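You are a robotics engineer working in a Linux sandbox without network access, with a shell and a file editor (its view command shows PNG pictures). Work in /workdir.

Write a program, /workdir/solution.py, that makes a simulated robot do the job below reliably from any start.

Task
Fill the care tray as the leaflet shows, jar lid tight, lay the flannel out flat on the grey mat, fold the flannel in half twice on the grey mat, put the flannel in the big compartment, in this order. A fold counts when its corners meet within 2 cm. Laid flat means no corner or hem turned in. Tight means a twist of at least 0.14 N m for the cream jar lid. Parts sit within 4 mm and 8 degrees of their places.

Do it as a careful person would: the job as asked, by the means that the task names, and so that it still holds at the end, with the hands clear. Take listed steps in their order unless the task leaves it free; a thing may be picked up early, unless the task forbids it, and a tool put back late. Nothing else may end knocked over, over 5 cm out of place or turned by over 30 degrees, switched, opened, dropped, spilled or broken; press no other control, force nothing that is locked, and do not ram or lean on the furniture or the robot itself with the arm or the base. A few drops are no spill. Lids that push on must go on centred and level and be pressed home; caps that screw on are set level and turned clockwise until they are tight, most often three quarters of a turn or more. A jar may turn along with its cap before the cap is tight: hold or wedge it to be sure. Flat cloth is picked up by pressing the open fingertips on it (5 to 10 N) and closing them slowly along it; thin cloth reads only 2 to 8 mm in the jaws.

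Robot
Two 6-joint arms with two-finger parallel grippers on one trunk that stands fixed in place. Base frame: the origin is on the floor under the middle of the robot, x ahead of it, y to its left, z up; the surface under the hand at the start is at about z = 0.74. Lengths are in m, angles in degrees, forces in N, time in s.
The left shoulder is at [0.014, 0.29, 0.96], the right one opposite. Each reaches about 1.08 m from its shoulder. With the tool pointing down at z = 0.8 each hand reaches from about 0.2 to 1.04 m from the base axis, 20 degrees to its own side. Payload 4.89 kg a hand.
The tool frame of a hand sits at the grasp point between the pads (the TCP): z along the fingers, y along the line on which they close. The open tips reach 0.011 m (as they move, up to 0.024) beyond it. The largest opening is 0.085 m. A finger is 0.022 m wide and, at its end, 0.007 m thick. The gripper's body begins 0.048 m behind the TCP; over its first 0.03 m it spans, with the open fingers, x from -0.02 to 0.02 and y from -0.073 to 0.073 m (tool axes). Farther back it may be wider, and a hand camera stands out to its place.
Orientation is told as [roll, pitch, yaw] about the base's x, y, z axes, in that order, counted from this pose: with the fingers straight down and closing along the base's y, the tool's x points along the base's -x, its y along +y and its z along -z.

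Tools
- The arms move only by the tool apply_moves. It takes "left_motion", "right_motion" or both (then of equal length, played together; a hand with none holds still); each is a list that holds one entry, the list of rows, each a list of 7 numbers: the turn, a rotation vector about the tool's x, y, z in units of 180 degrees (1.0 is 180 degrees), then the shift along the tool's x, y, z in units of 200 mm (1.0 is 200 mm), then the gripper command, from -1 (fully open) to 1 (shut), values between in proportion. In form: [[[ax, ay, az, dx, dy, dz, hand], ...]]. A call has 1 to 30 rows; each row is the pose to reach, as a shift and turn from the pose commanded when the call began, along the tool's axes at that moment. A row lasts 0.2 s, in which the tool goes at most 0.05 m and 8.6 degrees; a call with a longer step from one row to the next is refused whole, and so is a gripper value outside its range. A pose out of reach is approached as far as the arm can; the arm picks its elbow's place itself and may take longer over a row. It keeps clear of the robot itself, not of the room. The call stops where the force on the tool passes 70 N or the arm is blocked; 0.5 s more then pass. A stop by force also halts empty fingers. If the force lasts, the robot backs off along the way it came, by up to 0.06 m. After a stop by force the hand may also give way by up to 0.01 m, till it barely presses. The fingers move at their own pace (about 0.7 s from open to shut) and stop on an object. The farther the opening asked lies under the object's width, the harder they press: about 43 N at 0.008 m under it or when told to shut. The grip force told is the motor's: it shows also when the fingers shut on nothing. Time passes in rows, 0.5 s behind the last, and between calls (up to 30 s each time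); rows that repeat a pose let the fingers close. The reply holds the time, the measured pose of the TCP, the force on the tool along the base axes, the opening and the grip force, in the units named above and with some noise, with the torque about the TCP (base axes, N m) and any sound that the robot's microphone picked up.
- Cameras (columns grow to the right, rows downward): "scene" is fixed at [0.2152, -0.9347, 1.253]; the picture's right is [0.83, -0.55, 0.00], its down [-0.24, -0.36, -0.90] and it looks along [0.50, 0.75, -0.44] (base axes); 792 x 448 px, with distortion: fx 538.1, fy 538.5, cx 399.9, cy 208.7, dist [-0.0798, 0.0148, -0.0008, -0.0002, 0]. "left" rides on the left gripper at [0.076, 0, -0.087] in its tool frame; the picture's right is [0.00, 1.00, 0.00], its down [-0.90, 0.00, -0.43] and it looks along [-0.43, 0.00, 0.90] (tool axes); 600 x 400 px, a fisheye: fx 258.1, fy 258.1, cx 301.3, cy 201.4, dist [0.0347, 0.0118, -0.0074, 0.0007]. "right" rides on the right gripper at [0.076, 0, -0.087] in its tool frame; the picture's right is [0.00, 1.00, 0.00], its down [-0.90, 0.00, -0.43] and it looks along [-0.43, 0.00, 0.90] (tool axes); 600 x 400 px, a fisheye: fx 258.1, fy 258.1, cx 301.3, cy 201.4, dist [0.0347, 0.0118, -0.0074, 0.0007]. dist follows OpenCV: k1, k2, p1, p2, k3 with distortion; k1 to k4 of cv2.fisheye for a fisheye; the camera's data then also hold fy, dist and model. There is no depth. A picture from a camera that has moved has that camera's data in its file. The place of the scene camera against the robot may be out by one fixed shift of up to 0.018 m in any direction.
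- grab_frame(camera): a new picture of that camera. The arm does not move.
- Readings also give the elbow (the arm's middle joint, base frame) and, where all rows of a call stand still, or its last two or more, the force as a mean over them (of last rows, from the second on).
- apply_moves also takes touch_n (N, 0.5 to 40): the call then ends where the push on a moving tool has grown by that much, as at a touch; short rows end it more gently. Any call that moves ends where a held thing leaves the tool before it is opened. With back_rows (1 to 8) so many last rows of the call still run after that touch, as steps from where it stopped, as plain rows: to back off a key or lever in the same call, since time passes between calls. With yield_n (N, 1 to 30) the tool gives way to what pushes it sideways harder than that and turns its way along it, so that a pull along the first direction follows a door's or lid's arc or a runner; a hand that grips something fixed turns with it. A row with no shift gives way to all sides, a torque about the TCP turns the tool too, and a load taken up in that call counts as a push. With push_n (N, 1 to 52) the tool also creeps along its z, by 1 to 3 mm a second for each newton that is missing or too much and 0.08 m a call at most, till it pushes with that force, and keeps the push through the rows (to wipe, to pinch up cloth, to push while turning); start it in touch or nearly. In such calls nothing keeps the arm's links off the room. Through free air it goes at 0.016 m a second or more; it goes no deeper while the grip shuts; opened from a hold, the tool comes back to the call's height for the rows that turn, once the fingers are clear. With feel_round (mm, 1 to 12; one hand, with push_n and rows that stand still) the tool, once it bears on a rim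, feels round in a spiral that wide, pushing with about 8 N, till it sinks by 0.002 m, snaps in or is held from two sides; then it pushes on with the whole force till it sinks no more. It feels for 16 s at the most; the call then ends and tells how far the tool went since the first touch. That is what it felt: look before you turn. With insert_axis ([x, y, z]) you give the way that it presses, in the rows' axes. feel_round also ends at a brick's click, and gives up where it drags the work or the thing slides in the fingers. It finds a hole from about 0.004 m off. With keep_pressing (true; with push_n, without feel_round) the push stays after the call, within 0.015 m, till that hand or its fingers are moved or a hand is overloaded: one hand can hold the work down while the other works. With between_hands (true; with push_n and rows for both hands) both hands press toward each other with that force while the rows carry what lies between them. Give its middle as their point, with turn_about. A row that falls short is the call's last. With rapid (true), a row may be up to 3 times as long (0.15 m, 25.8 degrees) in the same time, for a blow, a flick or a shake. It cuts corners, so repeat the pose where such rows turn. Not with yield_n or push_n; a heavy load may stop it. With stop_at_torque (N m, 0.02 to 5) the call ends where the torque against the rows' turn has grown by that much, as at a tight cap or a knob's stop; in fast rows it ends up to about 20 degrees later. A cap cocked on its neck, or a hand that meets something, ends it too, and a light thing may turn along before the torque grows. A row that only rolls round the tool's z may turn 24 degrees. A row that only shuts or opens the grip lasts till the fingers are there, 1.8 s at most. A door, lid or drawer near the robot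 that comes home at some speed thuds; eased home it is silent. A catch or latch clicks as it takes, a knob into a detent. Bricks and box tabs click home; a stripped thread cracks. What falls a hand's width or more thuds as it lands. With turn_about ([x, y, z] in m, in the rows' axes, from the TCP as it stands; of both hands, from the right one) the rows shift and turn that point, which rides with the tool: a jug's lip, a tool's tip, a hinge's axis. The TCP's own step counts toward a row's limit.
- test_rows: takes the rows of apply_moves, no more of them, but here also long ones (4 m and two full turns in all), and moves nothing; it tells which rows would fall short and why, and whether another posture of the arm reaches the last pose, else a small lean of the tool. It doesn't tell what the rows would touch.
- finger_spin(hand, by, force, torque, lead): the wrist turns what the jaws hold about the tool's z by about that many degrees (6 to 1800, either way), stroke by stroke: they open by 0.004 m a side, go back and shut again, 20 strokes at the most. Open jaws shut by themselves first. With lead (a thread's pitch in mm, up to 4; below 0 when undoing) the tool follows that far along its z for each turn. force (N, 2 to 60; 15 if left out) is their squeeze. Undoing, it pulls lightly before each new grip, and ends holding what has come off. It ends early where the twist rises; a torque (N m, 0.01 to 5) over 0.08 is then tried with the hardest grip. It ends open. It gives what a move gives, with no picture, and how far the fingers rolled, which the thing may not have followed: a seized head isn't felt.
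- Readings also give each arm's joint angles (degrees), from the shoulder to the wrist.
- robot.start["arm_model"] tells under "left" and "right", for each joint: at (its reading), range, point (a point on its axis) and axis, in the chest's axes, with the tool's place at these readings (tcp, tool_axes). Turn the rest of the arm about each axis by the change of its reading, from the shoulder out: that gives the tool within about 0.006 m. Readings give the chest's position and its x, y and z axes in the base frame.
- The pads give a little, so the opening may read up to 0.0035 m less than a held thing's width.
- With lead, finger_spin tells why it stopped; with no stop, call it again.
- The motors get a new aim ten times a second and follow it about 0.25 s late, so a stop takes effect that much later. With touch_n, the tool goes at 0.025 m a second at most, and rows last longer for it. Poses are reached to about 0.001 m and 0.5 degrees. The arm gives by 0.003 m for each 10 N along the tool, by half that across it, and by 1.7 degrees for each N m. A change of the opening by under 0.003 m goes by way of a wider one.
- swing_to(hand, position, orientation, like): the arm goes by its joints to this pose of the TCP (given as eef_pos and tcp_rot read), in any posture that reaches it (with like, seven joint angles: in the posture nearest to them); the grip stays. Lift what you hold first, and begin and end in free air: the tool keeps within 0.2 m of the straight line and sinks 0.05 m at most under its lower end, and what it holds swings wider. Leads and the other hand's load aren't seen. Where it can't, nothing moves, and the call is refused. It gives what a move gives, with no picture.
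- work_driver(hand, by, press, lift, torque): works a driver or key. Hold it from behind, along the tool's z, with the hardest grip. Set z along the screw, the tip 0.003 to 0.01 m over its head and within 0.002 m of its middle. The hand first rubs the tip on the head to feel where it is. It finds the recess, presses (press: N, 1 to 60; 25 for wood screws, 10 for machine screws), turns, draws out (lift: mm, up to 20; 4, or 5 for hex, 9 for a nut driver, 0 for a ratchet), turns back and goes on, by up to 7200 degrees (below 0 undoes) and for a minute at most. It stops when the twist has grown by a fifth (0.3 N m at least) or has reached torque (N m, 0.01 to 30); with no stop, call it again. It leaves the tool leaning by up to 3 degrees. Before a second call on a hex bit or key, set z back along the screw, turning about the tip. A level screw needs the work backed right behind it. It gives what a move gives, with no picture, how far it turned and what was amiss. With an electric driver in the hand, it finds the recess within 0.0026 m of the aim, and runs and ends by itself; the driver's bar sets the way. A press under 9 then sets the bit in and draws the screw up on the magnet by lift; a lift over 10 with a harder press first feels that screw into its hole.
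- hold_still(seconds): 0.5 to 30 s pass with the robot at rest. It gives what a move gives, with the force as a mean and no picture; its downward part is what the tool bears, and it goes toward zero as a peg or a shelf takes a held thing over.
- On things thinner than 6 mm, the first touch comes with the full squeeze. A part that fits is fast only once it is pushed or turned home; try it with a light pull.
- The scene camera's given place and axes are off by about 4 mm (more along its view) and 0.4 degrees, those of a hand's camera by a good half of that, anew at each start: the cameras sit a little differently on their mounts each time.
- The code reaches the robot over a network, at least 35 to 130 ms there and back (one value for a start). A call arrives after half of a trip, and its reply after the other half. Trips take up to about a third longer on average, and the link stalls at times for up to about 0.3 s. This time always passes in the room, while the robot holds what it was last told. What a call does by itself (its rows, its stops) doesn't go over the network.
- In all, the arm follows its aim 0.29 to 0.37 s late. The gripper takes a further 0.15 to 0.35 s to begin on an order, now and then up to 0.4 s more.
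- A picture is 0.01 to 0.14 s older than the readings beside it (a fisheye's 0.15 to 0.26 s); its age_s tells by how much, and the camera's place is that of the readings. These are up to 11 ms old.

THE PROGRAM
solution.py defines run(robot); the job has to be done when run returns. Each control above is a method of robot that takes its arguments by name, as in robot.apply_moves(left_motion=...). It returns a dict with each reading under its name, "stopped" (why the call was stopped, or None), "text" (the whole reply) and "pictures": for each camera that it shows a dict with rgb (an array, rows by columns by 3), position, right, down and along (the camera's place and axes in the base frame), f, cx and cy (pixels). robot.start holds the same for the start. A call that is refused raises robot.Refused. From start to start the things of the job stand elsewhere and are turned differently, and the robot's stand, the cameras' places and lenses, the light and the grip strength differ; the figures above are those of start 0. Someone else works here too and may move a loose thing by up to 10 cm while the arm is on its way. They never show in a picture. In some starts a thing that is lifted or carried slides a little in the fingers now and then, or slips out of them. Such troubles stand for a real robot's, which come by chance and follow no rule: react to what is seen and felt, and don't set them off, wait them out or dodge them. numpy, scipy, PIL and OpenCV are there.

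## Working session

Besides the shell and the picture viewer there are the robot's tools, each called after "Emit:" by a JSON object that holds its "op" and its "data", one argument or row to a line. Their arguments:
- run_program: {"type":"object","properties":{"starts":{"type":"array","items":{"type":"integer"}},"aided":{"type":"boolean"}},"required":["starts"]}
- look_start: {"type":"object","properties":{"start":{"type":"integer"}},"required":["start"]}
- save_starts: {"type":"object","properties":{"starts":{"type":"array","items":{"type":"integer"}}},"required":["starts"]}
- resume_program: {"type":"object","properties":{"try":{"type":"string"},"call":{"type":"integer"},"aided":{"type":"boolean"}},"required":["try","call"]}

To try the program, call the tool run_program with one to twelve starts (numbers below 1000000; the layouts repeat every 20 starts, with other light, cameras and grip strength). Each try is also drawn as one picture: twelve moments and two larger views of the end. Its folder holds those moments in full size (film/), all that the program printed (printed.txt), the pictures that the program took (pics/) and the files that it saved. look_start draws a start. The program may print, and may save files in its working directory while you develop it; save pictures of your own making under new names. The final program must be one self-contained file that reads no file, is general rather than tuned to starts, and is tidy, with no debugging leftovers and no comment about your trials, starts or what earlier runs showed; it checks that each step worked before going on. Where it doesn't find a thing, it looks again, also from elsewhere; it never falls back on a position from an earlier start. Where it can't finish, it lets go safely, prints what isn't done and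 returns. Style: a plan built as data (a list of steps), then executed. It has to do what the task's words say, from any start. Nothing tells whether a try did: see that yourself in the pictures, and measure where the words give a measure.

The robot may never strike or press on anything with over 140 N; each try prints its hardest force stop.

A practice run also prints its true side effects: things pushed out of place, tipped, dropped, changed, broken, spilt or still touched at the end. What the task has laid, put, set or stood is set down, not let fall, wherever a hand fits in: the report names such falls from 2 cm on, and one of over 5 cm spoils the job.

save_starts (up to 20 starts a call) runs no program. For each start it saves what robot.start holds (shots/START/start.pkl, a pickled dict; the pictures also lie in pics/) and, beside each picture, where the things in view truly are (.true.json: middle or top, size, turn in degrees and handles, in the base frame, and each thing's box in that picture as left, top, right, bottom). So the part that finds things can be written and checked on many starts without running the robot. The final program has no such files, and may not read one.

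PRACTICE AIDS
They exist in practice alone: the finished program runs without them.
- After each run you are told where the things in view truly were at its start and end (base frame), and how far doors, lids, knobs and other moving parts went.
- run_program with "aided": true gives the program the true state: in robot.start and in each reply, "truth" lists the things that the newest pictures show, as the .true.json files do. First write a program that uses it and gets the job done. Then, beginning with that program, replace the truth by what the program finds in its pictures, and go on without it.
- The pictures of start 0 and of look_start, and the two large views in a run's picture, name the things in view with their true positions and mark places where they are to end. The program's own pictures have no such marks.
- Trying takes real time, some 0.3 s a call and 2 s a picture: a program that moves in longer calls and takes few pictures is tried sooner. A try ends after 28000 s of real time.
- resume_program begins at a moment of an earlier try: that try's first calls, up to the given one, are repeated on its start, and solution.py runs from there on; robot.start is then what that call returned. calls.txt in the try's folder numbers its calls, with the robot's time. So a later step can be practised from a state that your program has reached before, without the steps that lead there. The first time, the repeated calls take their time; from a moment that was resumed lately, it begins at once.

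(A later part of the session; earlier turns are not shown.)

```bash
cd /workdir; cat src/c_job.py src/e_cloth.py
```

```text
# ---------------------------------------------------------------- the job's state

MAT_SIZE, MAT_TOP = np.array([0.33, 0.35]), TABLE + 0.002
TRAY_SIZE = np.array([0.192, 0.336])
CAMERA_OUT, CAMERA_BACK = 0.076, 0.087


@dataclass
class Job:
    """The arms, and what has been learnt about the bench so far."""
    arms: Arms
    mount_error: dict = field(default_factory=lambda: {hand: np.zeros(6) for hand in HANDS})
    mat: Pose = None
    tray: Pose = None
    survey: list = field(default_factory=list)
    places: dict = field(default_factory=dict)
    seated: list = field(default_factory=list)
    cloth: object = None

    def view(self, hand):
        picture = self.arms.call("grab_frame", camera=hand)["pictures"][hand]
        return View(picture, self.arms.pose(hand), self.arms.opening[hand], self.mount_error[hand])

    def viewpoint(self, hand, xy, height, yaw=0.0):
        """A tool pose whose camera is that high over the table and has the place in its clear field."""
        xy = xy + heading(yaw) * (CAMERA_OUT - 0.13 * height)
        return self.arms.leaning(hand, upright(xy, TABLE + height - CAMERA_BACK, yaw))

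    def look(self, hand, xy, height, yaw=0.0):
        now = self.arms.pose(hand)
        lifted = self.arms.leaning(hand, Pose(at(now.xy, max(now.p[2], 0.87)), now.R))
        self.arms.go(hand, lifted, self.viewpoint(hand, xy, height, yaw), OPEN)
        return self.view(hand)

    def room_beside_tray(self, xy):
        local = (xy - self.tray.xy) @ yawed(self.tray.yaw)[:2, :2]
        return np.linalg.norm(np.maximum(np.abs(local) - TRAY_SIZE / 2, 0), axis=-1)

    def rest_pose(self, hand):
        y = 0.1 if self.mat is None else self.mat.p[1]
        return upright((0.48, y + SIDE[hand] * 0.48), 1.02)

    def park(self, *hands):
        """Lifts the hands and takes them to their own sides, out of each other's way."""
        paths = {}
        for hand in hands:
            now = self.arms.pose(hand)
            lifted = self.arms.leaning(hand, upright(now.xy, max(now.p[2], 0.93), now.yaw))
            paths[hand] = [lifted, self.rest_pose(hand)]
        if any(np.linalg.norm(self.arms.pose(hand).p - path[-1].p) > 0.03 for hand, path in paths.items()):
            self.arms.move(**paths)


# ---------------------------------------------------------------- the mat

def spot_mat(views):
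    chart = Chart(views, (0.3, -0.35), (1.1, 0.55), MAT_TOP, 0.005)
    light, red, blue = shades(chart.rgb)
    grey = (np.abs(red + 0.04) < 0.07) & (np.abs(blue + 0.05) < 0.08) & (light > 0.5) & (light < 1.15)
    a, b = MAT_SIZE / 2
    layers = [(grey, [(0, 0, a + 0.03, b + 0.03, -1.0), (0, 0, a, b, 1.0)]),
              (-1.0 * is_table(chart.rgb), [(0, 0, a, b, 1.0)])]
    score, xy, yaw = best_match(chart, layers, range(-15, 16, 3))
    return Pose(at(xy, MAT_TOP), yawed(yaw)) if score > 0.3 else None


def find_mat(job):
    """Finds the mat with the left camera, and with it that camera's error on its mount."""
    job.park("right")
    views = []
    for xy in ((0.68, 0.12), (0.75, 0.0), (0.6, 0.25)):
        views.append(job.look("left", np.array(xy), 0.42))
        mat = spot_mat(views)
        if mat is not None:
            break
    else:
        raise Trouble("the grey mat is not to be seen")
    job.mat = mat
    job.park("right")
    for offset, height, yaw in (((0, 0.06), 0.32, 70), ((-0.06, 0.03), 0.27, 0), ((0, -0.03), 0.32, -70)):
        views.append(job.look("left", mat.xy + offset, height, yaw))
    fit = fit_outline(views, mat, rectangle(np.zeros(2), MAT_SIZE, 0, 0.008), greener_outside,
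                      (0.02, 0.02, 0, 0, 0, 0.05), (0.015, 0.008, 0.004, 0.003), calibrate=True)
    if fit.support < 0.35:
        raise Trouble("the edges of the grey mat are unclear")
    job.mat, job.mount_error["left"] = fit.pose, fit.mount_error


# ---------------------------------------------------------------- seeing the flannel

CLOTH = 0.26

Tip = namedtuple("Tip", "xy angle inward rough")


class Cloth:
    """The flannel's silhouette: its points, its outline and the tips that stick out of it."""

    def __init__(self, chart, contour):
        self.chart = chart
        self.mask = cv2.drawContours(np.zeros(chart.seen.shape, np.uint8), [contour], 0, 1, -1)
        self.points = chart.xy[self.mask > 0]
        self.outline = chart.place(contour)
        self.middle = self.points.mean(0)
        self.share = len(self.points) * chart.cell ** 2 / CLOTH ** 2
        rim = cv2.dilate(self.mask, np.ones((7, 7))) > 0
        self.whole = chart.seen[rim].all() and not (rim[[0, -1]].any() or rim[:, [0, -1]].any())
        self.tips = self.find_tips(contour[:, 0])

    def find_tips(self, contour):
        cell = self.chart.cell
        radius = round(0.024 / cell)
        disc = cv2.circle(np.zeros((2 * radius + 1,) * 2, np.float32), (radius, radius), radius, 1, -1)
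        filled = cv2.filter2D(self.mask.astype(np.float32), -1, disc / disc.sum(), borderType=cv2.BORDER_CONSTANT)
        angles = 360 * filled[contour[:, 1], contour[:, 0]] - 12
        light = cv2.GaussianBlur(np.log(self.chart.rgb[..., :2].sum(-1) + 10), (0, 0), 0.002 / cell)
        slope = np.hypot(*np.gradient(light, cell))
        inner = cv2.erode(self.mask, np.ones((round(0.011 / cell),) * 2)) > 0
        tips = []
        for k in np.argsort(angles):
            xy = self.outline[k]
            if angles[k] > 145:
                break
            if (angles[k] > angles[np.linalg.norm(self.outline - xy, axis=1) < 0.018].min()
                    or any(np.linalg.norm(xy - tip.xy) < 0.02 for tip in tips)):
                continue
            near = np.linalg.norm(self.chart.xy - xy, axis=-1) < 0.04
            rough = np.percentile(slope[near & inner], 90) if (near & inner).any() else 50.0
            tips.append(Tip(xy, angles[k], unit(self.chart.xy[near & (self.mask > 0)].mean(0) - xy), rough))
        return tips

    def sides(self, yaw):
        """In axes turned by yaw, the offsets of the near, right, far and left side, each without its ends."""
        local = (self.outline - self.middle) @ yawed(yaw)[:2, :2]
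        central = np.abs(local) < 0.8 * np.percentile(np.abs(local), 85, axis=0)
        return [local[central[:, 1 - axis] & (sign * local[:, axis] > 0), axis] for sign in (-1, 1) for axis in (0, 1)]

    def box(self, forward):
        """The rectangle along the straight sides: its pose, with x nearest to forward, and its size."""
        yaw = min(forward + np.arange(-45, 45, 0.25), key=lambda yaw: np.mean(
            np.concatenate([np.abs(side - np.median(side)) for side in self.sides(yaw)])))
        low, high = np.reshape([np.median(side) for side in self.sides(yaw)], (2, 2))
        return Pose(at(self.middle + yawed(yaw)[:2, :2] @ (low + high) / 2, MAT_TOP), yawed(yaw)), high - low

    def edge_at(self, xy, inward):
        """Where the silhouette begins on the line through xy that runs inward."""
        offsets = self.points - xy
        on_line = np.abs(offsets @ across(inward)) < 0.005
        return xy + inward * (offsets[on_line] @ inward).min() if on_line.any() else xy

    def corners(self, forward):
        """The outermost points toward near right, near left, far left and far right."""
        return np.array([self.outline[(self.outline @ heading(forward + turn)).argmax()]
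                         for turn in (-135, 135, 45, -45)])


def spot_cloth(views, middle, reach, z=MAT_TOP + 0.003):
    chart = Chart(views, middle - reach, middle + reach, z, 0.001 if reach < 0.35 else 0.002)
    _, red, blue = shades(cv2.GaussianBlur(chart.rgb, (0, 0), 1.0))
    yellow = (blue < -0.47) & (red > -0.12) & (red < 0.32) & chart.seen
    yellow = cv2.morphologyEx(yellow.astype(np.uint8), cv2.MORPH_OPEN, np.ones((4, 4)))
    contours, _ = cv2.findContours(yellow, cv2.RETR_EXTERNAL, cv2.CHAIN_APPROX_NONE)
    largest = max(contours, key=cv2.contourArea, default=None)
    if largest is None or cv2.contourArea(largest) * chart.cell ** 2 < 0.1 * CLOTH ** 2:
        return None
    return Cloth(chart, largest)


def hand_for(job, xy):
    return "right" if xy[1] < job.mat.p[1] - 0.15 else "left"


def see_cloth(job, middle, height=0.36):
    """Looks at the flannel, from the side on which it lies, until all of it is in the picture."""
    elsewhere = [job.mat.xy + offset for offset in ((0, 0.25), (0, 0), (-0.2, 0.15), (-0.15, -0.1), (0, -0.35))]
    views = []
    for _ in range(8):
        hand = hand_for(job, middle)
        job.park(*(other for other in HANDS if other != hand))
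        views.append(job.look(hand, middle, height))
        cloth = spot_cloth(views, middle, 0.3)
        if cloth is not None and cloth.whole and np.linalg.norm(cloth.middle - middle) < 0.07:
            job.cloth = cloth
            return cloth
        if cloth is not None:
            middle, height = cloth.middle, min(max(height, 0.36) + 0.04 * (not cloth.whole), 0.44)
        elif elsewhere:
            middle, height = elsewhere.pop(0), 0.42
    raise Trouble("the flannel is not to be seen")


# ---------------------------------------------------------------- holding the flannel

P = dict(rounds=10, bare=0.004, low=0.002, ltilt=25, stilt=20, aoff=0.0, share=1.0, force=False)


@dataclass
class Nip:
    """Where and how a hand pinches the cloth."""
    xy: np.ndarray                      # midway between the open fingertips
    closing: np.ndarray                 # the line on which they close
    opening: float
    sweep: float = 0.0                  # at 0.5 the hand moves so that the finger on the closing side stays put
    tipping: tuple = (0.0, 0.0)         # toward where and by how many degrees the gripper leans
    yaw: float = 0.0                    # of the two yaws that suit, the hand takes the one nearer to this

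    @property
    def axes(self):
        yaw = self.yaw + wrap(bearing(self.closing) - 90 - self.yaw, 180)
        return leant(self.tipping) @ yawed(yaw) @ DOWN


def leant(toward):
    """The turn that leans an upright thing toward a plane vector, by as many degrees as that is long."""
    return turned(np.radians(at(across(toward), 0)))


def fingertips_at(arms, hand, place, axes):
    """The tool pose that has the shut fingertips at that place."""
    axes = arms.leaning(hand, Pose(place - TIP * axes[:, 2], axes)).R
    return Pose(place - TIP * axes[:, 2], axes)


def holding_cloth(job, hand):
    return job.arms.opening[hand] == SHUT and job.arms.width(hand) > 0.0007


def press_through(job, track, push):
    """Plays rows with the fingertips pressed down, and goes on where cloth that shifts in the jaws stops the call."""
    while all(track.values()):
        stop = job.arms.play(track, push_n=push)["stopped"]
        if not stop or "left the tool" not in stop:
            return
        track = {hand: rows[int(stop.split()[3]):] for hand, rows in track.items()}


def pinch(job, nips, until=SHUT, hover=0.1):
    """Presses the fingertips on the cloth and shuts them; tells whether every hand has caught it."""
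    arms = job.arms

    def above(hand, height):
        nip = nips[hand]
        corner = 0.011 * abs(nip.axes[2, 0])
        return fingertips_at(arms, hand, at(nip.xy, ground(job, nip.xy) + corner + height), nip.axes)

    arms.move(**{hand: [nips[hand].opening, above(hand, hover)] for hand in nips})
    arms.move(0.03, **{hand: [above(hand, min(hover, 0.017))] for hand in nips})
    arms.move(0.005, **{hand: [above(hand, 0.003)] for hand in nips})
    count = int((min(nip.opening for nip in nips.values()) - until) / 0.0033) + 1
    press_through(job, {hand: [(arms.pose(hand).shifted(at(nip.closing, 0) * nip.sweep * (nip.opening - opening)), opening)
                               for opening in [nip.opening] * 3 + [*np.linspace(nip.opening, until, count), until]]
                        for hand, nip in nips.items()}, 8)
    return all(holding_cloth(job, hand) for hand in nips)


def lift_off(job, hands):
    """Draws the hands back along their fingers and sets them upright."""
    arms = job.arms
    paths = {}
    for hand in hands:
        back = arms.pose(hand).nudged((0, 0, -0.025, 0, 0, 0))
        paths[hand] = [back, arms.leaning(hand, upright(back.xy, max(back.p[2], 0.88), back.yaw))]
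    arms.move(0.03, **paths)


def let_go(job, hands, onward=np.zeros(2)):
    """Opens the fingers, strokes on along the cloth and lifts the hands."""
    arms = job.arms
    arms.move(0.01, **{hand: [0.03, arms.pose(hand).shifted(at(onward, 0))] for hand in hands})
    lift_off(job, hands)


def unpinch(job, nips):
    """Undoes a swept pinch with the fingertips pressed on the cloth, which draws the pleat out again."""
    shares = np.r_[0, 0, 0, np.linspace(0, 1, 10), 1]
    press_through(job, {hand: [(job.arms.pose(hand).shifted(-0.8 * opening * at(nip.closing, 0)), opening)
                               for opening in shares * (nip.opening + 0.008)] for hand, nip in nips.items()}, 7)
    lift_off(job, nips)


class Line:
    """Both hands holding the flannel, moved together as the two ends of a line."""

    def __init__(self, job, nips):
        self.job, self.arms, self.nips = job, job.arms, nips
        left, right = (nips[hand].xy + nips[hand].sweep * nips[hand].opening * nips[hand].closing for hand in HANDS)
        self.middle, self.span = (left + right) / 2, np.linalg.norm(left - right)
        self.turn = wrap(bearing(left - right) - 90)
        for hand in HANDS:
            nips[hand].yaw = self.turn - SIDE[hand] * 50

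    def at(self, middle, height, turn=0.0, tipping=(0.0, 0.0), slack=0.0):
        """The hands' poses with the fingertips that high over the mat."""
        return {hand: fingertips_at(self.arms, hand,
                                    at(middle + SIDE[hand] * (self.span - slack) / 2 * heading(turn + 90), MAT_TOP + height),
                                    leant(tipping) @ yawed(turn - self.turn) @ self.nips[hand].axes) for hand in HANDS}

    def move(self, step, *stations):
        self.arms.move(step, **{hand: [station[hand] for station in stations] for hand in HANDS})
        if not all(holding_cloth(self.job, hand) for hand in HANDS):
            raise Trouble("the flannel slipped out of the fingers")

    def pull_taut(self, middle, height):
        for _ in range(2):
            apart = self.at(middle, height, slack=max(-0.11, self.span - 1.42 * CLOTH))
            track = self.arms.track({hand: [apart[hand]] for hand in HANDS}, 0.002)
            taut = self.arms.play({hand: rows[:30] for hand, rows in track.items()}, touch_n=2.5)["stopped"]
            self.span = np.linalg.norm(np.subtract(*(self.arms.pose(hand).carry((0, 0, TIP)) for hand in HANDS)))
            if taut:
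                break


def draw_out(job, hand):
    """Draws the flannel that hangs from one hand out over the mat, so that it lies as a kite."""
    arms = job.arms
    middle = job.mat.xy + (-0.06, 0.06 - 0.02 * SIDE[hand])

    def over_mat(y, z):
        return arms.leaning(hand, upright(middle + (0, SIDE[hand] * y), z, -90 * SIDE[hand]))

    now = arms.pose(hand)
    clear = 1.1 if job.room_beside_tray(now.xy) < 0.05 else 0.98
    arms.go(hand, arms.leaning(hand, upright(now.xy, max(now.p[2], clear), now.yaw)), over_mat(-0.15, 1.15))
    arms.go(hand, over_mat(-0.15, 1.11), over_mat(0.12, 0.80), over_mat(0.17, MAT_TOP + TIP + 0.007), step=0.03)
    let_go(job, [hand])


def put_cloth_down(job):
    """After a mishap: lays down whatever still hangs from a hand, and takes the hands away."""
    arms = job.arms
    for attempt in range(5):
        holder = next((hand for hand in HANDS if holding_cloth(job, hand) and arms.pose(hand).p[2] > 0.81), None)
        others = [hand for hand in HANDS if hand != holder]
        try:
            arms.move(**{hand: [max(arms.opening[hand], 0.03)] for hand in others})
            if attempt:
                away = unit(arms.pose("left").xy - arms.pose("right").xy)
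                arms.move(0.02, **{hand: [arms.pose(hand).shifted(at(0.03 * SIDE[hand] * away, 0.03))] for hand in HANDS})
            job.park(*others)
            return holder and draw_out(job, holder)
        except Blocked as blocked:
            log("BLOCKED AGAIN", blocked)
    raise Trouble("the hands cannot get clear")


# ---------------------------------------------------------------- laying the flannel flat

def drag_out(job, tip):
    """Hangs the flannel from one tip and draws it out."""
    hand = hand_for(job, tip.xy)
    job.park(*(other for other in HANDS if other != hand))
    if not pinch(job, {hand: Nip(tip.xy + 0.016 * tip.inward, across(tip.inward), 0.034)}):
        raise Trouble("the flannel was not caught")
    draw_out(job, hand)


def spread(job, cloth, tips, neat):
    """Lifts the flannel by two tips, pulls it taut between them and draws it out over the mat.

    A neat spread takes a clean hem just inside its corners, lays it down the way it lay and smooths the pleats out.
    """
    left, right = sorted(tips, key=lambda tip: -tip.xy[1])
    along = unit(left.xy - right.xy)
    inward = across(along) * np.sign(across(along) @ (cloth.middle - left.xy))
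    nips = {}
    for hand, tip in zip(HANDS, (left, right)):
        sideways = -SIDE[hand] * along
        side_hem = cloth.edge_at(tip.xy + 0.02 * sideways + 0.013 * inward, sideways)
        hem = cloth.edge_at(side_hem + 0.024 * sideways, inward)
        nips[hand] = Nip(hem + 0.013 * inward, sideways, 0.032, 0.5) if neat else Nip(tip.xy + 0.016 * tip.inward, inward, 0.034)
    line = Line(job, nips)
    if not pinch(job, nips):
        raise Trouble("the flannel was not caught")
    way = heading(180 if neat and inward[0] > 0 else 0)
    lane, high = job.mat.xy + (0, 0.005 if neat else 0.05), 0.288 if neat else 0.358
    start, end = (lane - 0.23 * way, lane + 0.1 * way) if way[0] > 0 else (lane - 0.16 * way, lane + 0.135 * way)
    line.span -= 0.008
    line.move(0.04, *(line.at(line.middle + share ** 1.5 * (start - line.middle), 0.035 + share * (high - 0.035),
                              line.turn * (1 - share ** 2)) for share in np.linspace(0, 1, 5)))
    line.pull_taut(start, high)
    line.span -= 0.006
    line.move(0.03, line.at(start + 0.01 * way, high - 0.03), line.at(end - 0.05 * way, 0.03), line.at(end, 0.004))
    log("SPREAD", neat, way[0], line.span)
    if neat:
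        unpinch(job, nips)
    else:
        let_go(job, HANDS)


def within_grasp(job, hand, xy):
    """Whether a hand gets down there, clear of the tray and of the leaflet behind the mat."""
    return (job.room_beside_tray(xy) > 0.035 and xy[0] < job.mat.p[0] + MAT_SIZE[0] / 2 + 0.005
            and np.linalg.norm(xy - job.arms.shoulder[hand][:2]) < 0.97)


def best_pair(job, cloth, shunned):
    """The two tips that are most likely the ends of one hem, and how far they are from looking so."""
    best = (np.inf, None)
    for a in cloth.tips:
        for b in cloth.tips:
            length = np.linalg.norm(a.xy - b.xy)
            along = unit(a.xy - b.xy)
            if not (0.78 * CLOTH < length < 1.25 * CLOTH and along[1] > 0.6
                    and within_grasp(job, "left", a.xy) and within_grasp(job, "right", b.xy)):
                continue
            side = (cloth.points - a.xy) @ across(along)
            beyond = min((side > 0.005).mean(), (side < -0.005).mean())
            cost = abs(length - CLOTH) / 0.02 + beyond / 0.04 + max(0, abs(along[0]) - 0.5)
            cost += sum(max(0, abs(tip.angle - 90) - 8) / 25 + min(tip.rough, 30) / 25 + 2 * shunned(tip) for tip in (a, b))
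            if cost < best[0]:
                best = (cost, (a, b))
    return best


def best_tip(job, cloth, shunned):
    """The sharpest tip within grasp; where there is none, a spot on the flannel that is clear of the tray's walls."""
    tips = [tip for tip in cloth.tips if within_grasp(job, hand_for(job, tip.xy), tip.xy)]
    if tips:
        return min(tips, key=lambda tip: tip.angle + 40 * shunned(tip) + 40 * (tip.xy[1] > job.mat.p[1] + 0.15))
    depth = cv2.distanceTransform(cloth.mask, cv2.DIST_L2, 3)[cloth.mask > 0] * cloth.chart.cell
    local = job.tray.inverse().carry(np.c_[cloth.points, np.zeros(len(depth))])[:, :2] - COMPARTMENT[:2]
    room = np.maximum(job.room_beside_tray(cloth.points), (COMPARTMENT_SIZE / 2 - np.abs(local)).min(1))
    return Tip(cloth.points[np.minimum(depth, room - 0.015).argmax()] - 0.016 * heading(0), 180, heading(0), 0)


def lies_flat(job, cloth):
    """Whether the whole square shows, with its corners out, and all of it is on the mat."""
    box, size = cloth.box(job.mat.yaw)
    ideal = box.carry([(x * size[0] / 2, y * size[1] / 2, 0) for x, y in ((-1, -1), (-1, 1), (1, 1), (1, -1))])
    corners = cloth.corners(box.yaw)
    on_mat = np.abs(job.mat.inverse().carry(np.c_[corners, np.zeros(4)])[:, :2]) < MAT_SIZE / 2
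    log("flat?", cloth.share, size, np.linalg.norm(corners - ideal[:, :2], axis=1), on_mat.all())
    return (cloth.share > P["share"] and size.min() > CLOTH - 0.004 and on_mat.all()
            and np.linalg.norm(corners - ideal[:, :2], axis=1).max() < 0.012)


def lay_flat(job):
    """Works the flannel out, round by round, until the whole square shows on the mat."""
    middle = job.mat.xy + (0, 0.26) if job.cloth is None else job.cloth.middle
    tried = []

    def shunned(tip):
        return sum(np.linalg.norm(tip.xy - xy) < 0.015 for xy in tried)

    for attempt in range(P["rounds"]):
        cloth = see_cloth(job, middle)
        if lies_flat(job, cloth) or P["force"] and attempt == P["rounds"] - 1 and cloth.share > 0.95:
            return show(job, cloth, "FLAT")
        cost, tips = best_pair(job, cloth, shunned)
        if cost > 9 or cloth.share < 0.3:
            tips = [best_tip(job, cloth, shunned)]
        show(job, cloth, "%.1f" % cost, tips)
        try:
            if len(tips) == 1:
                drag_out(job, *tips)
            else:
                square = all(abs(tip.angle - 90) < 20 for tip in tips)
                spread(job, cloth, tips, cloth.share > (0.55 if square else 0.8))
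            tried = []
        except Trouble as trouble:
            log("MISSED", trouble)
            STORY.append("x" + str(trouble)[-12:])
            tried += [tip.xy for tip in tips]
            put_cloth_down(job)
        middle = job.mat.xy - (0.03, -0.03)
    raise Trouble("the flannel does not lie flat")


# ---------------------------------------------------------------- folding the flannel

SPINE = 20                  # the bearing at which the first fold is laid: both arms can work on it there


def hang_in_half(job, nips, turn, way, end, end_height):
    """Lifts the cloth by two nips, so that it hangs in half, and lays it down so; the leading half ends underneath."""
    line = Line(job, nips)
    if not pinch(job, nips):
        raise Trouble("the flannel was not caught")
    high, start = CLOTH / 2 + 0.017, end - 0.18 * way
    line.move(0.02, *(line.at(line.middle + share * (start - line.middle), high, line.turn + share * (turn - line.turn))
                      for share in np.linspace(0, 1, 8)))
    log("HANG", job.arms.width("left"), job.arms.width("right"))
    line.move(0.015, line.at(start + 0.015 * way, high - 0.037, turn), line.at(end - 0.04 * way, 0.027, turn, 20 * way),
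              line.at(end, end_height, turn, 20 * way))
    let_go(job, HANDS, 0.015 * way)
    return see_cloth(job, end - 0.06 * way, 0.28)


def fold_once(job):
    """Folds the square by the middles of its side hems, with the lower half a little longer so that it can be caught."""
    cloth = see_cloth(job, job.cloth.middle, 0.33)
    box, _ = cloth.box(job.mat.yaw)
    forward, left = box.R[:2, 0], box.R[:2, 1]
    near_right, near_left, far_left, far_right = cloth.corners(box.yaw)
    nips = {}
    for hand, far, near in (("left", far_left, near_left), ("right", far_right, near_right)):
        inward = -SIDE[hand] * left
        nips[hand] = Nip(cloth.edge_at((far + near - P["bare"] * forward) / 2, inward) + 0.014 * inward, forward, 0.034)
    way = heading(SPINE - 90)
    cloth = hang_in_half(job, nips, SPINE - 90, way, job.mat.xy + (-0.01, 0) + 0.055 * way, 0.007)
    show(job, cloth, "fold1")
    _, size = cloth.box(SPINE)
    if np.abs(size - (CLOTH, CLOTH / 2)).max() > 0.02:
        raise Trouble("the first fold is not neat")


def fold_again(job):
    """Folds the strip by its middle; the left hand leans so as to catch the lower layer where it shows."""
    cloth = job.cloth
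    box, _ = cloth.box(SPINE)
    along, left = box.R[:2, 0], box.R[:2, 1]
    middle = box.xy + P["aoff"] * along
    nips = {"left": Nip(cloth.edge_at(middle, -left) - (P["low"] + 0.01) * left, along, 0.034, tipping=P["ltilt"] * left),
            "right": Nip(cloth.edge_at(middle, left) + 0.012 * left, along, 0.034, tipping=-15 * left)}
    cloth = hang_in_half(job, nips, box.yaw, -along, job.mat.xy - 0.07 * along, 0.014)
    show(job, cloth, "fold2")
    _, size = cloth.box(SPINE)
    if np.abs(size - CLOTH / 2).max() > 0.025:
        raise Trouble("the second fold is not neat")


def pinch_layers(job, hand, edge, inward, yaw):
    """Gathers all layers at an edge: the first nip bares the lowest layer, and the second takes it along."""
    def nip(outer, inner, tilt):
        return {hand: Nip(edge + inward * (outer + inner) / 2, inward, inner - outer, 0.5, -tilt * inward, yaw)}

    pinch(job, nip(-0.004, 0.033, 0), until=0.017)
    job.arms.go(hand, job.arms.pose(hand).shifted(0.008 * UP))
    if not pinch(job, nip(0.007, 0.035, 1.5), hover=0.01):
        raise Trouble("the folded flannel was not caught")


def stow(job):
    """Carries the folded flannel by its spine and draws it over the tray's wall into the big compartment."""
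    arms, cloth = job.arms, job.cloth
    job.park("left")
    find_tray_again(job)
    box, _ = cloth.box(SPINE)
    inward = box.R[:2, 0]
    pinch_layers(job, "right", cloth.edge_at(box.xy, inward), inward, SPINE - 90)
    yaw = wrap(job.tray.yaw, 90)
    way, middle = heading(yaw - 90), job.tray.carry(COMPARTMENT)[:2]
    wall, rim = middle - way * TRAY_SIZE[0] / 2, job.tray.p[2] + RIM

    def past_wall(distance, height, lean=0):
        return fingertips_at(arms, "right", at(wall + distance * way, rim + height), leant(lean * way) @ yawed(yaw) @ DOWN)

    here = arms.pose("right")
    arms.go("right", upright(here.xy + 0.02 * inward, 0.84, here.yaw), upright(here.xy + 0.05 * inward, 0.91, here.yaw),
            past_wall(-0.05, 0.11), step=0.025)
    arms.go("right", past_wall(-0.04, 0.085), past_wall(0.0, 0.085), past_wall(0.04, 0.073, P["stilt"] / 2), past_wall(0.072, 0.042, P["stilt"]),
            past_wall(0.11, 0.01, P["stilt"]), past_wall(0.144, COMPARTMENT_FLOOR - RIM + 0.011, P["stilt"]), step=0.012)
    if not holding_cloth(job, "right"):
        raise Trouble("the flannel slipped out of the fingers")
    let_go(job, ["right"])
    cloth = see_cloth(job, middle, 0.28)
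    show(job, cloth, "stowed")
```

```bash
cd /workdir; cat src/d_tray.py
```

```text
# ---------------------------------------------------------------- the tray and its parts

INSERT_TOP, POCKET_FLOOR, RIM, COMPARTMENT_FLOOR = 0.029, 0.020, 0.032, 0.006
INSERT, INSERT_SIZE = np.array([0.0, 0.092, 0.0]), np.array([0.18, 0.138])
COMPARTMENT, COMPARTMENT_SIZE = np.array([0.0, -0.072, 0.0]), np.array([0.18, 0.18])
PLAY = 0.003                # by so much a pocket is wider than its part
LEAFLET_REACH = 0.24        # so far to the right of the mat's middle the leaflet behind it may show
BENCH_WIDTH = 0.655         # from the middle of the mat to the board of other work on the right


def between(values, low, high):
    return (values > low) & (values < high)


def black(light, red, blue):
    return (between(red, -0.08, 0.1) & between(blue, -0.17, 0.03)) * np.interp(light, (0.65, 0.8, 1.3, 1.6), (1, 0.7, 0.6, 0))


def brown(light, red, blue):
    return between(blue, -0.7, -0.03) * np.interp(red, (0.04, 0.1, 0.22, 0.32), (0, 0.5, 0.6, 1))


def ochre(light, red, blue):
    return (blue < -0.47) & between(red, -0.12, 0.29) & (light > 0.7)


def beech(light, red, blue):
    return between(blue, -0.48, -0.23) & between(red, -0.04, 0.27) & (light > 1.05)


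def white(light, red, blue):
    return (between(red, -0.1, 0.09) & between(blue, -0.35, 0.04)) * np.interp(light, (1.1, 1.5), (0, 1))


def azure(light, red, blue):
    return (blue > 0.05) & (red < -0.13)


@dataclass(frozen=True)
class Part:
    """A thing for the tray. Its pose is that of the middle of its underside."""
    name: str
    size: tuple
    band: tuple             # from what height to what height it shows that size
    height: float
    symmetry: int           # the turn after which it looks the same; 0 if it is round
    colour: object
    pocket: tuple           # in the tray's frame
    grip_height: float      # where the fingertips go

    def outline(self, z, grown=0.0, centre=(0.0, 0.0)):
        if not self.symmetry:
            return circle(centre, (self.size[0] + grown) / 2, z)
        return rectangle(np.array(centre), np.add(self.size, grown), z, 0.003, 0.004)

    def distance(self, pose, xy):
        """How far places are from its footprint."""
        local = (xy - pose.xy) @ yawed(pose.yaw)[:2, :2]
        if not self.symmetry:
            return np.linalg.norm(local, axis=-1) - self.size[0] / 2
        return np.linalg.norm(np.maximum(np.abs(local) - np.array(self.size) / 2, 0), axis=-1)


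BLACK_TIN = Part("black polish tin", (0.054, 0.054), (0.014, 0.0225), 0.023, 0, black, (-0.0561, 0.0598), 0.012)
BROWN_TIN = Part("brown polish tin", (0.054, 0.054), (0.014, 0.0225), 0.023, 0, brown, (0.0561, 0.0598), 0.012)
SUEDE = Part("suede block", (0.021, 0.05), (0.001, 0.0255), 0.026, 180, ochre, (0.0, 0.0598), 0.012)
BRUSH = Part("horsehair brush", (0.1, 0.034), (0.018, 0.03), 0.032, 180, beech, (-0.0299, 0.1298), 0.014)
JAR = Part("shoe cream jar", (0.044, 0.044), (0.006, 0.034), 0.044, 90, white, (0.0591, 0.1282), 0.015)
LID = Part("cream jar lid", (0.041, 0.041), (0.0, 0.0135), 0.014, 0, azure, JAR.pocket, 0.003)
PARTS = (BLACK_TIN, BROWN_TIN, SUEDE, BRUSH, JAR, LID)
LID_BITE = 0.010            # so far the tight lid reaches down over the neck


def pockets(parts):
    return joined(*(part.outline(INSERT_TOP, PLAY, part.pocket) for part in parts))


def tray_edges(job):
    """The edges of the tray that are darker on their inner side, or would be if it were inside out."""
    border = rectangle(INSERT[:2], INSERT_SIZE, INSERT_TOP + 0.001, 0.008)
    empty = [part for part in PARTS if part is not LID and part not in job.seated]
    return joined(Outline(border.points, -border.normals), *([pockets(empty)] if empty else []))


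def spot_tray(job, views):
    chart = Chart(views, job.mat.xy + (-0.5, -BENCH_WIDTH), job.mat.xy + (0.5, 0.2), TABLE + RIM, 0.004)
    light, red, blue = shades(chart.rgb)
    beige = between(red, -0.06, 0.14) & between(blue, -0.36, -0.12) & (light > 0.9)
    wood = between(red, 0.1, 0.5) & (light < 1.15)
    insert, compartment = (*INSERT[:2], *INSERT_SIZE / 2), (*COMPARTMENT[:2], *COMPARTMENT_SIZE / 2)
    layers = [(beige, [(*compartment, -1.0), (*insert, 1.0)]),
              (wood, [(*insert, -1.0), (*compartment, 1.0)]),
              (-1.0 * is_table(chart.rgb), [(0, 0, *TRAY_SIZE / 2, 1.0)])]
    _, _, yaw = best_match(chart, layers, range(0, 360, 12))
    score, xy, yaw = best_match(chart, layers, np.arange(yaw - 10, yaw + 11, 2))
    return Pose(at(xy, TABLE), yawed(yaw)) if score > 0.8 else None


def tray_overlap(job, tray):
    """How far the tray reaches over the right edge of the mat."""
    corners = tray.carry([(x * TRAY_SIZE[0] / 2, y * TRAY_SIZE[1] / 2, 0) for x in (-1, 1) for y in (-1, 1)])
    return corners[:, 1].max() - (job.mat.p[1] - MAT_SIZE[1] / 2)


def fit_tray(job, views, pose, spans, calibrate=False):
    pose = Pose(at(pose.xy, np.interp(tray_overlap(job, pose), (0, 0.1), (TABLE, MAT_TOP))), pose.R)
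    return fit_outline(views, pose, tray_edges(job), brighter_outside, (0.01, 0.01, 0, 0, 0, 0.05), spans, calibrate)


def survey(job, attempt=0):
    """Pictures of the right side of the bench; further attempts look from other sides."""
    job.park("left")
    yaw, shift = ((0, 0.0), (60, 0.06), (-60, -0.06))[attempt % 3]
    offsets = np.array([(-0.06, -0.2), (-0.22, -0.42), (-0.02, -0.45), (0.17, -0.4)]) + (0, shift)
    job.survey = [job.look("right", job.mat.xy + offset, 0.4, yaw) for offset in offsets]
    return job.survey


def find_tray(job):
    """Finds the tray with the right camera; the first time also that camera's error on its mount."""
    calibrate = job.tray is None
    for attempt in range(3):
        rough = spot_tray(job, survey(job, attempt))
        if rough is None:
            continue
        middle = rough.carry(INSERT)[:2]
        looks = ((0.0, 0.3, -80), (0.05, 0.21, 0), (0.05, 0.21, 80)) if calibrate else ((0.0, 0.24, 0),)
        views = [job.look("right", middle - back * heading(yaw), height, yaw) for back, height, yaw in looks]
        fit = fit_tray(job, views, rough, (0.012, 0.006, 0.003, 0.002), calibrate)
        log('TRAY', fit.pose.p, fit.pose.yaw, fit.support, fit.mount_error)
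        if fit.support > 0.55:
            job.tray = fit.pose
            if calibrate:
                job.mount_error["right"] = fit.mount_error
            return
    raise Trouble("the care tray is not to be seen")


def find_tray_again(job):
    """Looks at the tray where it last was, and over the whole bench if it is not there."""
    view = job.look("right", job.tray.carry(INSERT / 2)[:2], 0.3)
    rough = spot_tray(job, [view])
    fit = rough and fit_tray(job, [view], rough, (0.012, 0.006, 0.003, 0.002))
    log('AGAIN', *([fit.pose.p, fit.pose.yaw, fit.support] if fit else []))
    if fit and fit.support > 0.55:
        job.tray = fit.pose
    else:
        find_tray(job)


def follow_tray(job, view):
    """Brings the tray's pose up to date from a close view."""
    fit = fit_tray(job, [view], job.tray, (0.003, 0.002))
    change = job.tray.inverse() @ fit.pose
    log('FOLLOW', change.carry(INSERT) - INSERT, change.yaw, fit.support)
    if fit.support < 0.45:
        raise Trouble("the care tray is no longer where it was")
    if np.linalg.norm(change.carry(INSERT) - INSERT) > 0.0015 or abs(change.yaw) > 1:
        job.tray = fit.pose


def seat_of(job, part):
    """The pose that a part has in its pocket."""
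    return job.tray @ Pose(at(part.pocket, POCKET_FLOOR), np.eye(3))


def ground(job, xy):
    """The height of whatever a part at this place stands on."""
    for part in job.seated:
        if part.distance(seat_of(job, part), xy) < 0:
            return job.tray.p[2] + POCKET_FLOOR + part.height
    if job.room_beside_tray(xy) == 0:
        on_insert = job.tray.inverse().carry(at(xy, 0))[1] > 0.02
        return job.tray.p[2] + ((INSERT_TOP + POCKET_FLOOR) / 2 if on_insert else COMPARTMENT_FLOOR)
    return MAT_TOP if (np.abs(xy - job.mat.xy) < MAT_SIZE / 2).all() else TABLE


# ---------------------------------------------------------------- finding the parts

def spot_part(job, part, views, low, high, z, in_tray):
    """The best match of a part's colour and shape in a region, over all views that show it: score and pose."""
    charts = [Chart([view], low, high, z + part.band[1], 0.002) for view in views]
    chart = Chart(views, low, high, z + part.band[1], 0.002)
    colour = np.max([part.colour(*shades(each.rgb)) * each.seen * 1.0 for each in charts], 0)
    table = np.max([is_table(each.rgb) * each.seen * 1.0 for each in charts], 0)
    for other in job.seated if part is not LID else ():
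        colour[other.distance(seat_of(job, other), chart.xy) < 0.008] = 0
    if not in_tray:
        colour[job.room_beside_tray(chart.xy) == 0] = 0
    colour[(chart.xy[..., 0] > job.mat.p[0] + MAT_SIZE[0] / 2) & (chart.xy[..., 1] > job.mat.p[1] - LEAFLET_REACH)] = 0
    a, b = np.array(part.size) / 2
    ring, gap, body = ((0, 0, a + more, b + more) for more in (0.02, 0.008, 0.0))
    layers = [(colour, [(*ring, -0.6), (*gap, 0.0), (*body, 1.0)]),
              (0.4 * table, [(*ring, 1.0), (*gap, 0.0), (*body, -1.5)])]
    score, xy, yaw = best_match(chart, layers, range(0, part.symmetry or 1, 6), not part.symmetry)
    return score, Pose(at(xy, ground(job, xy)), yawed(yaw))


def silhouette(part, pose, view):
    """The part's outline as a camera sees it: its top, but its foot where a side faces the camera."""
    top = part.outline(part.band[1])
    facing = ((pose.inverse().carry(view.camera.p) - top.points) * top.normals).sum(1) > 0
    return Outline(top.points - np.outer(facing, UP) * np.ptp(part.band), top.normals)


def fit_part(part, view, pose, slack, spans):
    for span in spans:
        fit = fit_outline([view], pose, silhouette(part, pose, view), leaves_background, slack, [span])
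        pose = fit.pose
    return fit


def spot_on_bench(job, part, views, in_tray=False):
    return spot_part(job, part, views, job.mat.xy + (-0.48, -BENCH_WIDTH), job.mat.xy + (0.5, 0.15), TABLE, in_tray)


def note_places(job):
    """Notes where the newest survey shows the parts that are still to be put in."""
    for part in PARTS:
        score, pose = spot_on_bench(job, part, job.survey)
        job.places[part] = pose if score > 0.8 and part not in job.seated else None


def search(job, part):
    """Looks over the bench, from more and more sides, until the part shows."""
    views = []
    for attempt in range(3):
        views += survey(job, attempt)
        note_places(job)
        for in_tray in (False, True)[:attempt + 1]:
            score, pose = spot_on_bench(job, part, views, in_tray)
            log('SEARCH', part.name, attempt, in_tray, score, pose.p)
            if score > (0.6 if attempt else 0.8):
                return pose
    raise Trouble(f"the {part.name} is not to be seen")


# ---------------------------------------------------------------- moving the parts

HOVER = 0.04                # from the fingertips to the top of a part while it is looked at
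SPARE = 0.014               # by so much the jaws are wider than a part on the way down


def tip_length(opening):
    return TIP - 0.056 + np.sqrt(0.057 ** 2 - (opening / 2 - 0.006) ** 2)


def jaw_width(part, pose, tool):
    """The part's width along the line on which the fingers close."""
    return part.size[int(abs(pose.R[:, 1] @ tool.R[:, 1]) > 0.7)]


def clearance(job, part, tool, width):
    """How much room the fingers have beside the tray and the other parts."""
    fingers = tool.carry([(x, side * (width + SPARE) / 2 + side * y, 0.015)
                          for x in (-0.011, 0, 0.011) for y in (0.0, 0.01) for side in (-1, 1)])[:, :2]
    others = {**job.places, **{other: seat_of(job, other) for other in job.seated}}
    gaps = [other.distance(pose, fingers).min() for other, pose in others.items()
            if pose is not None and other is not part and (other, part) != (JAR, LID)]
    if job.room_beside_tray(tool.xy) > 0:
        gaps += [job.room_beside_tray(fingers).min(), fingers[:, 1].min() - job.mat.p[1] + BENCH_WIDTH + 0.005]
    return min(gaps + [0.02])


def rate(job, part, pose, tool, yaw):
    """The lower, the better a tool pose suits for holding the part there."""
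    if not job.arms.reaches("right", tool.shifted(0.09 * UP)) or abs(tool.yaw) > 135:
        return np.inf
    room = clearance(job, part, tool, jaw_width(part, pose, tool))
    return angle_between(tool.R, upright(tool.xy, 0, tool.yaw).R) / 8 + abs(tool.yaw - yaw) / 90 - room / 0.004 + 10 * (room < 0.002)


def choose_grip(job, part, pose, yaw):
    """The tool pose for taking a part: clear of its neighbours, and pitched only as far as the reach asks for."""
    turns = range(0, 360, 15 if not part.symmetry else 180 if max(part.size) > OPEN else 90)
    grips = []
    for turn in turns:
        for pitch in np.radians(np.arange(-36, 37, 3)):
            axes = yawed(turn + (pose.yaw if part.symmetry else 0)) @ turned((0, pitch, 0)) @ DOWN
            tips = pose.p + UP * (part.grip_height + 0.008 * abs(np.sin(pitch)))
            grips.append(Pose(tips - tip_length(jaw_width(part, pose, Pose(tips, axes))) * axes[:, 2], axes))
    grip = min(grips, key=lambda tool: rate(job, part, pose, tool, yaw))
    if rate(job, part, pose, grip, yaw) == np.inf:
        raise Trouble(f"the {part.name} is out of reach")
    return grip


def travel(job, goal, z, *more, step=0.045):
    """Takes the right hand to a pose by way of a level path at least that high."""
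    arms = job.arms
    now = arms.pose("right")
    z = max(z, min(now.p[2], goal.p[2]))
    over = [arms.leaning("right", Pose(at(pose.xy, max(z, pose.p[2])), pose.R)) for pose in (now, goal)]
    arms.go("right", *over, goal, *more, step=step)


def sight(job, part):
    """Hovers over the part until it shows where it was thought to be; gives its pose and the grip for it."""
    arms = job.arms
    pose = job.places.get(part)
    for _ in range(6):
        pose = pose or search(job, part)
        grip = choose_grip(job, part, pose, arms.pose("right").yaw / 2)
        travel(job, grip.shifted(UP * (part.height - part.grip_height + HOVER)), 0.86, OPEN)
        view = job.view("right")
        by_tray = job.room_beside_tray(pose.xy) < 0.01
        score, rough = spot_part(job, part, [view], pose.xy - 0.13, pose.xy + 0.13, pose.p[2], by_tray)
        fit = fit_part(part, view, rough, (0.01, 0.01, 0, 0, 0, 0.2 * bool(part.symmetry)), (0.006, 0.003, 0.002))
        log('SIGHT', part.name, score, fit.support, fit.pose.p, fit.pose.yaw, err(job, part, fit.pose))
        if score < 0.45 or fit.support < 0.3:
            pose = None
            continue
        moved, pose = np.linalg.norm(fit.pose.p - pose.p), fit.pose
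        job.places[part] = pose
        if moved < 0.012:
            return pose, choose_grip(job, part, pose, grip.yaw)
    raise Trouble(f"the {part.name} does not show clearly")


def check_hold(job, part, held):
    width = jaw_width(part, held, Pose(np.zeros(3), np.eye(3)))
    if abs(job.arms.width("right") - width + 0.0015) > 0.0035:
        raise Trouble(f"the {part.name} is not in the fingers")


def take(job, part, pose, grip):
    """Picks the part up; gives its pose in the tool's frame."""
    arms = job.arms
    above = grip.shifted(UP * (part.height - part.grip_height + 0.012))
    arms.go("right", jaw_width(part, pose, grip) + SPARE, above, above, step=0.02)
    if arms.feel("right", grip, touch_n=6) and arms.pose("right").p[2] > grip.p[2] + 0.004:
        raise Trouble(f"the fingers met something on their way down to the {part.name}")
    arms.go("right", SHUT)
    held = Pose((arms.pose("right").inverse() @ pose).p * (1, 0, 1), grip.R.T @ pose.R)
    check_hold(job, part, held)
    return held


def choose_release(job, part, held, seat):
    """The tool pose that brings the held part to its seat, in the best of the turns that look the same."""
    tools = [seat @ Pose(np.zeros(3), yawed(turn)) @ held.inverse() for turn in range(0, 360, part.symmetry or 15)]
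    yaw = job.arms.pose("right").yaw
    return min(tools, key=lambda tool: rate(job, part, tool @ held, tool, yaw))


def shows_in_hand(job, part, held, view):
    """Whether the part's colour shows where it should be between the fingers."""
    points = (job.arms.pose("right") @ held).carry(part.outline(part.height, -0.012).points)
    share = np.mean(part.colour(*shades(view.sample(view.project(points)[None]))) > 0)
    log('HELD', part.name, share, err(job, part, job.arms.pose("right") @ held))
    return share > 0.6


def carry_over(job, part, held, height):
    """Brings the held part over its pocket; gives the tool pose that has it that high above the pocket's floor."""
    tallest = max([job.tray.p[2] + POCKET_FLOOR + other.height for other in job.seated] + [TABLE + JAR.height])
    seat = seat_of(job, part).shifted(height * UP)
    hover = choose_release(job, part, held, seat).shifted(UP * max(0.016, tallest + 0.008 - seat.p[2]))
    travel(job, hover, hover.p[2] + 0.004, step=0.03)
    check_hold(job, part, held)
    view = job.view("right")
    if not shows_in_hand(job, part, held, view) and part is LID:
        raise Trouble(f"the {part.name} has slid in the fingers")
    follow_tray(job, view)
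    return choose_release(job, part, held, seat_of(job, part).shifted(height * UP))


def release(job):
    arms = job.arms
    arms.go("right", min(arms.width("right") + 0.009, OPEN))
    arms.go("right", arms.pose("right").shifted(0.035 * UP), step=0.015)


def put_in(job, part, held):
    """Lowers the held part into its pocket, feeling for it if it lands on the rim."""
    arms = job.arms
    seated = carry_over(job, part, held, 0.0)
    arms.settle("right", seated.shifted(UP * (INSERT_TOP - POCKET_FLOOR + 0.005)))
    check_hold(job, part, held)
    arms.feel("right", seated.shifted(-0.002 * UP), step=0.002, touch_n=4)
    check_hold(job, part, held)
    log('PUT', part.name, arms.pose("right").p[2] - seated.p[2])
    if arms.pose("right").p[2] > seated.p[2] + 0.005:
        down = -arms.pose("right").R[2]
        arms.play({"right": [(arms.pose("right"), SHUT)] * 3}, push_n=8, feel_round=5, insert_axis=[*map(float, down)])
    release(job)


def feel_top(job, part, height):
    """By how much whatever is in the part's pocket stands higher than that, as the fingertips feel it."""
    arms, seat = job.arms, seat_of(job, part)
    yaw = arms.pose("right").yaw
    yaw += wrap(seat.yaw - yaw, 90) * bool(part.symmetry)
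    opening = jaw_width(part, seat, upright(seat.xy, 0, yaw)) - 0.014
    axes = arms.leaning("right", upright(seat.xy, seat.p[2] + height + 0.06, yaw)).R
    lowest = 0.011 * abs(axes[2, 0]) + opening / 2 * abs(axes[2, 1])
    touch = Pose(seat.p + UP * (height + lowest) - tip_length(opening) * axes[:, 2], axes)
    travel(job, touch.shifted(0.022 * UP), 0, opening, touch.shifted(0.012 * UP), step=0.02)
    touched = arms.feel("right", touch.shifted(-0.005 * UP), step=0.0015, touch_n=3)
    excess = arms.pose("right").p[2] - touch.p[2] if touched else -np.inf
    arms.go("right", touch.shifted(0.035 * UP), step=0.015)
    log('TOP', part.name, excess, err(job, part, seat))
    return excess


def set_aside(job, part):
    """After a mishap: sets the part down where it came from if it is still held, and lifts the hand."""
    arms = job.arms
    now, source = arms.pose("right"), job.places.get(part)
    job.places[part] = None
    if arms.opening["right"] == SHUT and source is not None and np.linalg.norm(now.xy - source.xy) > 0.03:
        if arms.width("right") > 0.01:
            above = Pose(at(source.xy, min(now.p[2], source.p[2] + 0.055)), now.R)
            travel(job, arms.leaning("right", above), now.p[2])
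            arms.feel("right", arms.pose("right").shifted(-0.06 * UP), touch_n=4)
        job.places[part] = Pose(at(arms.pose("right").xy, ground(job, arms.pose("right").xy)), source.R)
    release(job)
    find_tray_again(job)


def seat_part(job, part):
    """Puts a part in its pocket, and feels that it has gone down to the floor."""
    for _ in range(8):
        try:
            pose, grip = sight(job, part)
            if np.linalg.norm(pose.xy - seat_of(job, part).xy) > 0.004 or feel_top(job, part, part.height) > 0.0025:
                put_in(job, part, take(job, part, pose, grip))
            job.places[part] = seat_of(job, part)
            if -0.004 < feel_top(job, part, part.height) <= 0.0025:
                job.places[part] = None
                job.seated.append(part)
                return
        except Trouble as trouble:
            log('TROUBLE', trouble)
            set_aside(job, part)
    raise Trouble(f"the {part.name} does not sit in its pocket")


def spin_lid(job, degrees, **options):
    reply = job.arms.call("finger_spin", hand="right", by=degrees, force=20, lead=2.5 * np.sign(degrees), **options)
    job.arms.opening["right"] = min(job.arms.width("right"), OPEN)
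    return reply["stopped"]


def put_on_lid(job):
    """Sets the lid on the neck and screws it on; tells whether it came to a stop."""
    arms = job.arms
    held = take(job, LID, *sight(job, LID))
    on_neck = carry_over(job, LID, held, JAR.height - 0.004)
    arms.settle("right", on_neck.shifted(0.009 * UP))
    check_hold(job, LID, held)
    if not arms.feel("right", on_neck.shifted(-0.008 * UP), step=0.0015, touch_n=3):
        raise Trouble("the lid did not meet the jar")
    check_hold(job, LID, held)
    log('LID', arms.pose("right").p[2] - on_neck.p[2])
    level = upright(seat_of(job, LID).xy, (on_neck @ held).p[2] + LID.grip_height + tip_length(LID.size[0]), on_neck.yaw)
    arms.go("right", LID.size[0] + 0.01, arms.leaning("right", level), step=0.005)
    for _ in range(3):
        stop = spin_lid(job, 720, torque=0.22)
        if stop:
            return "torque" in stop
    return False


def screw_lid(job):
    """Screws the lid tight; one that stops before it is down is undone and set on anew."""
    arms = job.arms
    for _ in range(8):
        try:
            stopped = put_on_lid(job)
            grip = arms.pose("right")
            release(job)
            find_tray_again(job)
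            excess = feel_top(job, LID, JAR.height + LID.height - LID_BITE)
            if stopped and abs(excess) <= 0.0025:
                job.seated.append(LID)
                return
            if excess > -0.004:
                travel(job, grip.shifted(0.03 * UP), 0, LID.size[0] + SPARE, grip, step=0.01)
                spin_lid(job, -720)
                arms.go("right", SHUT, arms.pose("right").shifted(0.02 * UP), step=0.005)
            raise Trouble("the lid did not go on")
        except Trouble as trouble:
            log('TROUBLE', trouble)
            set_aside(job, LID)
    raise Trouble("the jar's lid is not tight")


# ---------------------------------------------------------------- sliding the tray

def slide_tray(job, goal):
    """Slides the tray to a place by the wall of the big compartment that faces most along the way."""
    arms, tray = job.arms, job.tray
    way = at(goal - tray.xy, 0)
    half = TRAY_SIZE / 2 - 0.003
    walls = [((0.0, -half[1], 0.0), 0), ((half[0], -0.01, 0.0), 90), ((-half[0], -0.01, 0.0), 90)]
    place, turn = max(walls, key=lambda wall: abs(heading(tray.yaw + wall[1] + 90) @ unit(way[:2])) + wall[0][0] * tray.R[1, 0])
    grip = upright(tray.carry(place), tray.p[2] + RIM - 0.016 + TIP, wrap(tray.yaw + turn, 180))
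    grip = arms.leaning("right", grip)
    job.park("left")
    travel(job, grip.shifted(0.028 * UP), 0.87, 0.026)
    if not arms.feel("right", grip, touch_n=6):
        arms.go("right", SHUT)
        if arms.width("right") > 0.002:
            arms.go("right", grip.shifted(way), step=0.008)
    arms.go("right", 0.02)
    arms.go("right", arms.pose("right").shifted(0.05 * UP), step=0.015)
    job.tray = tray.shifted(at(arms.pose("right").xy - grip.xy, 0))
    find_tray_again(job)


def clear_mat(job):
    """Slides the tray off the mat, if it stands on it."""
    for _ in range(3):
        if tray_overlap(job, job.tray) < 0.005:
            return
        slide_tray(job, job.tray.xy - (0, tray_overlap(job, job.tray) + 0.015))
    raise Trouble("the care tray still stands on the grey mat")
```

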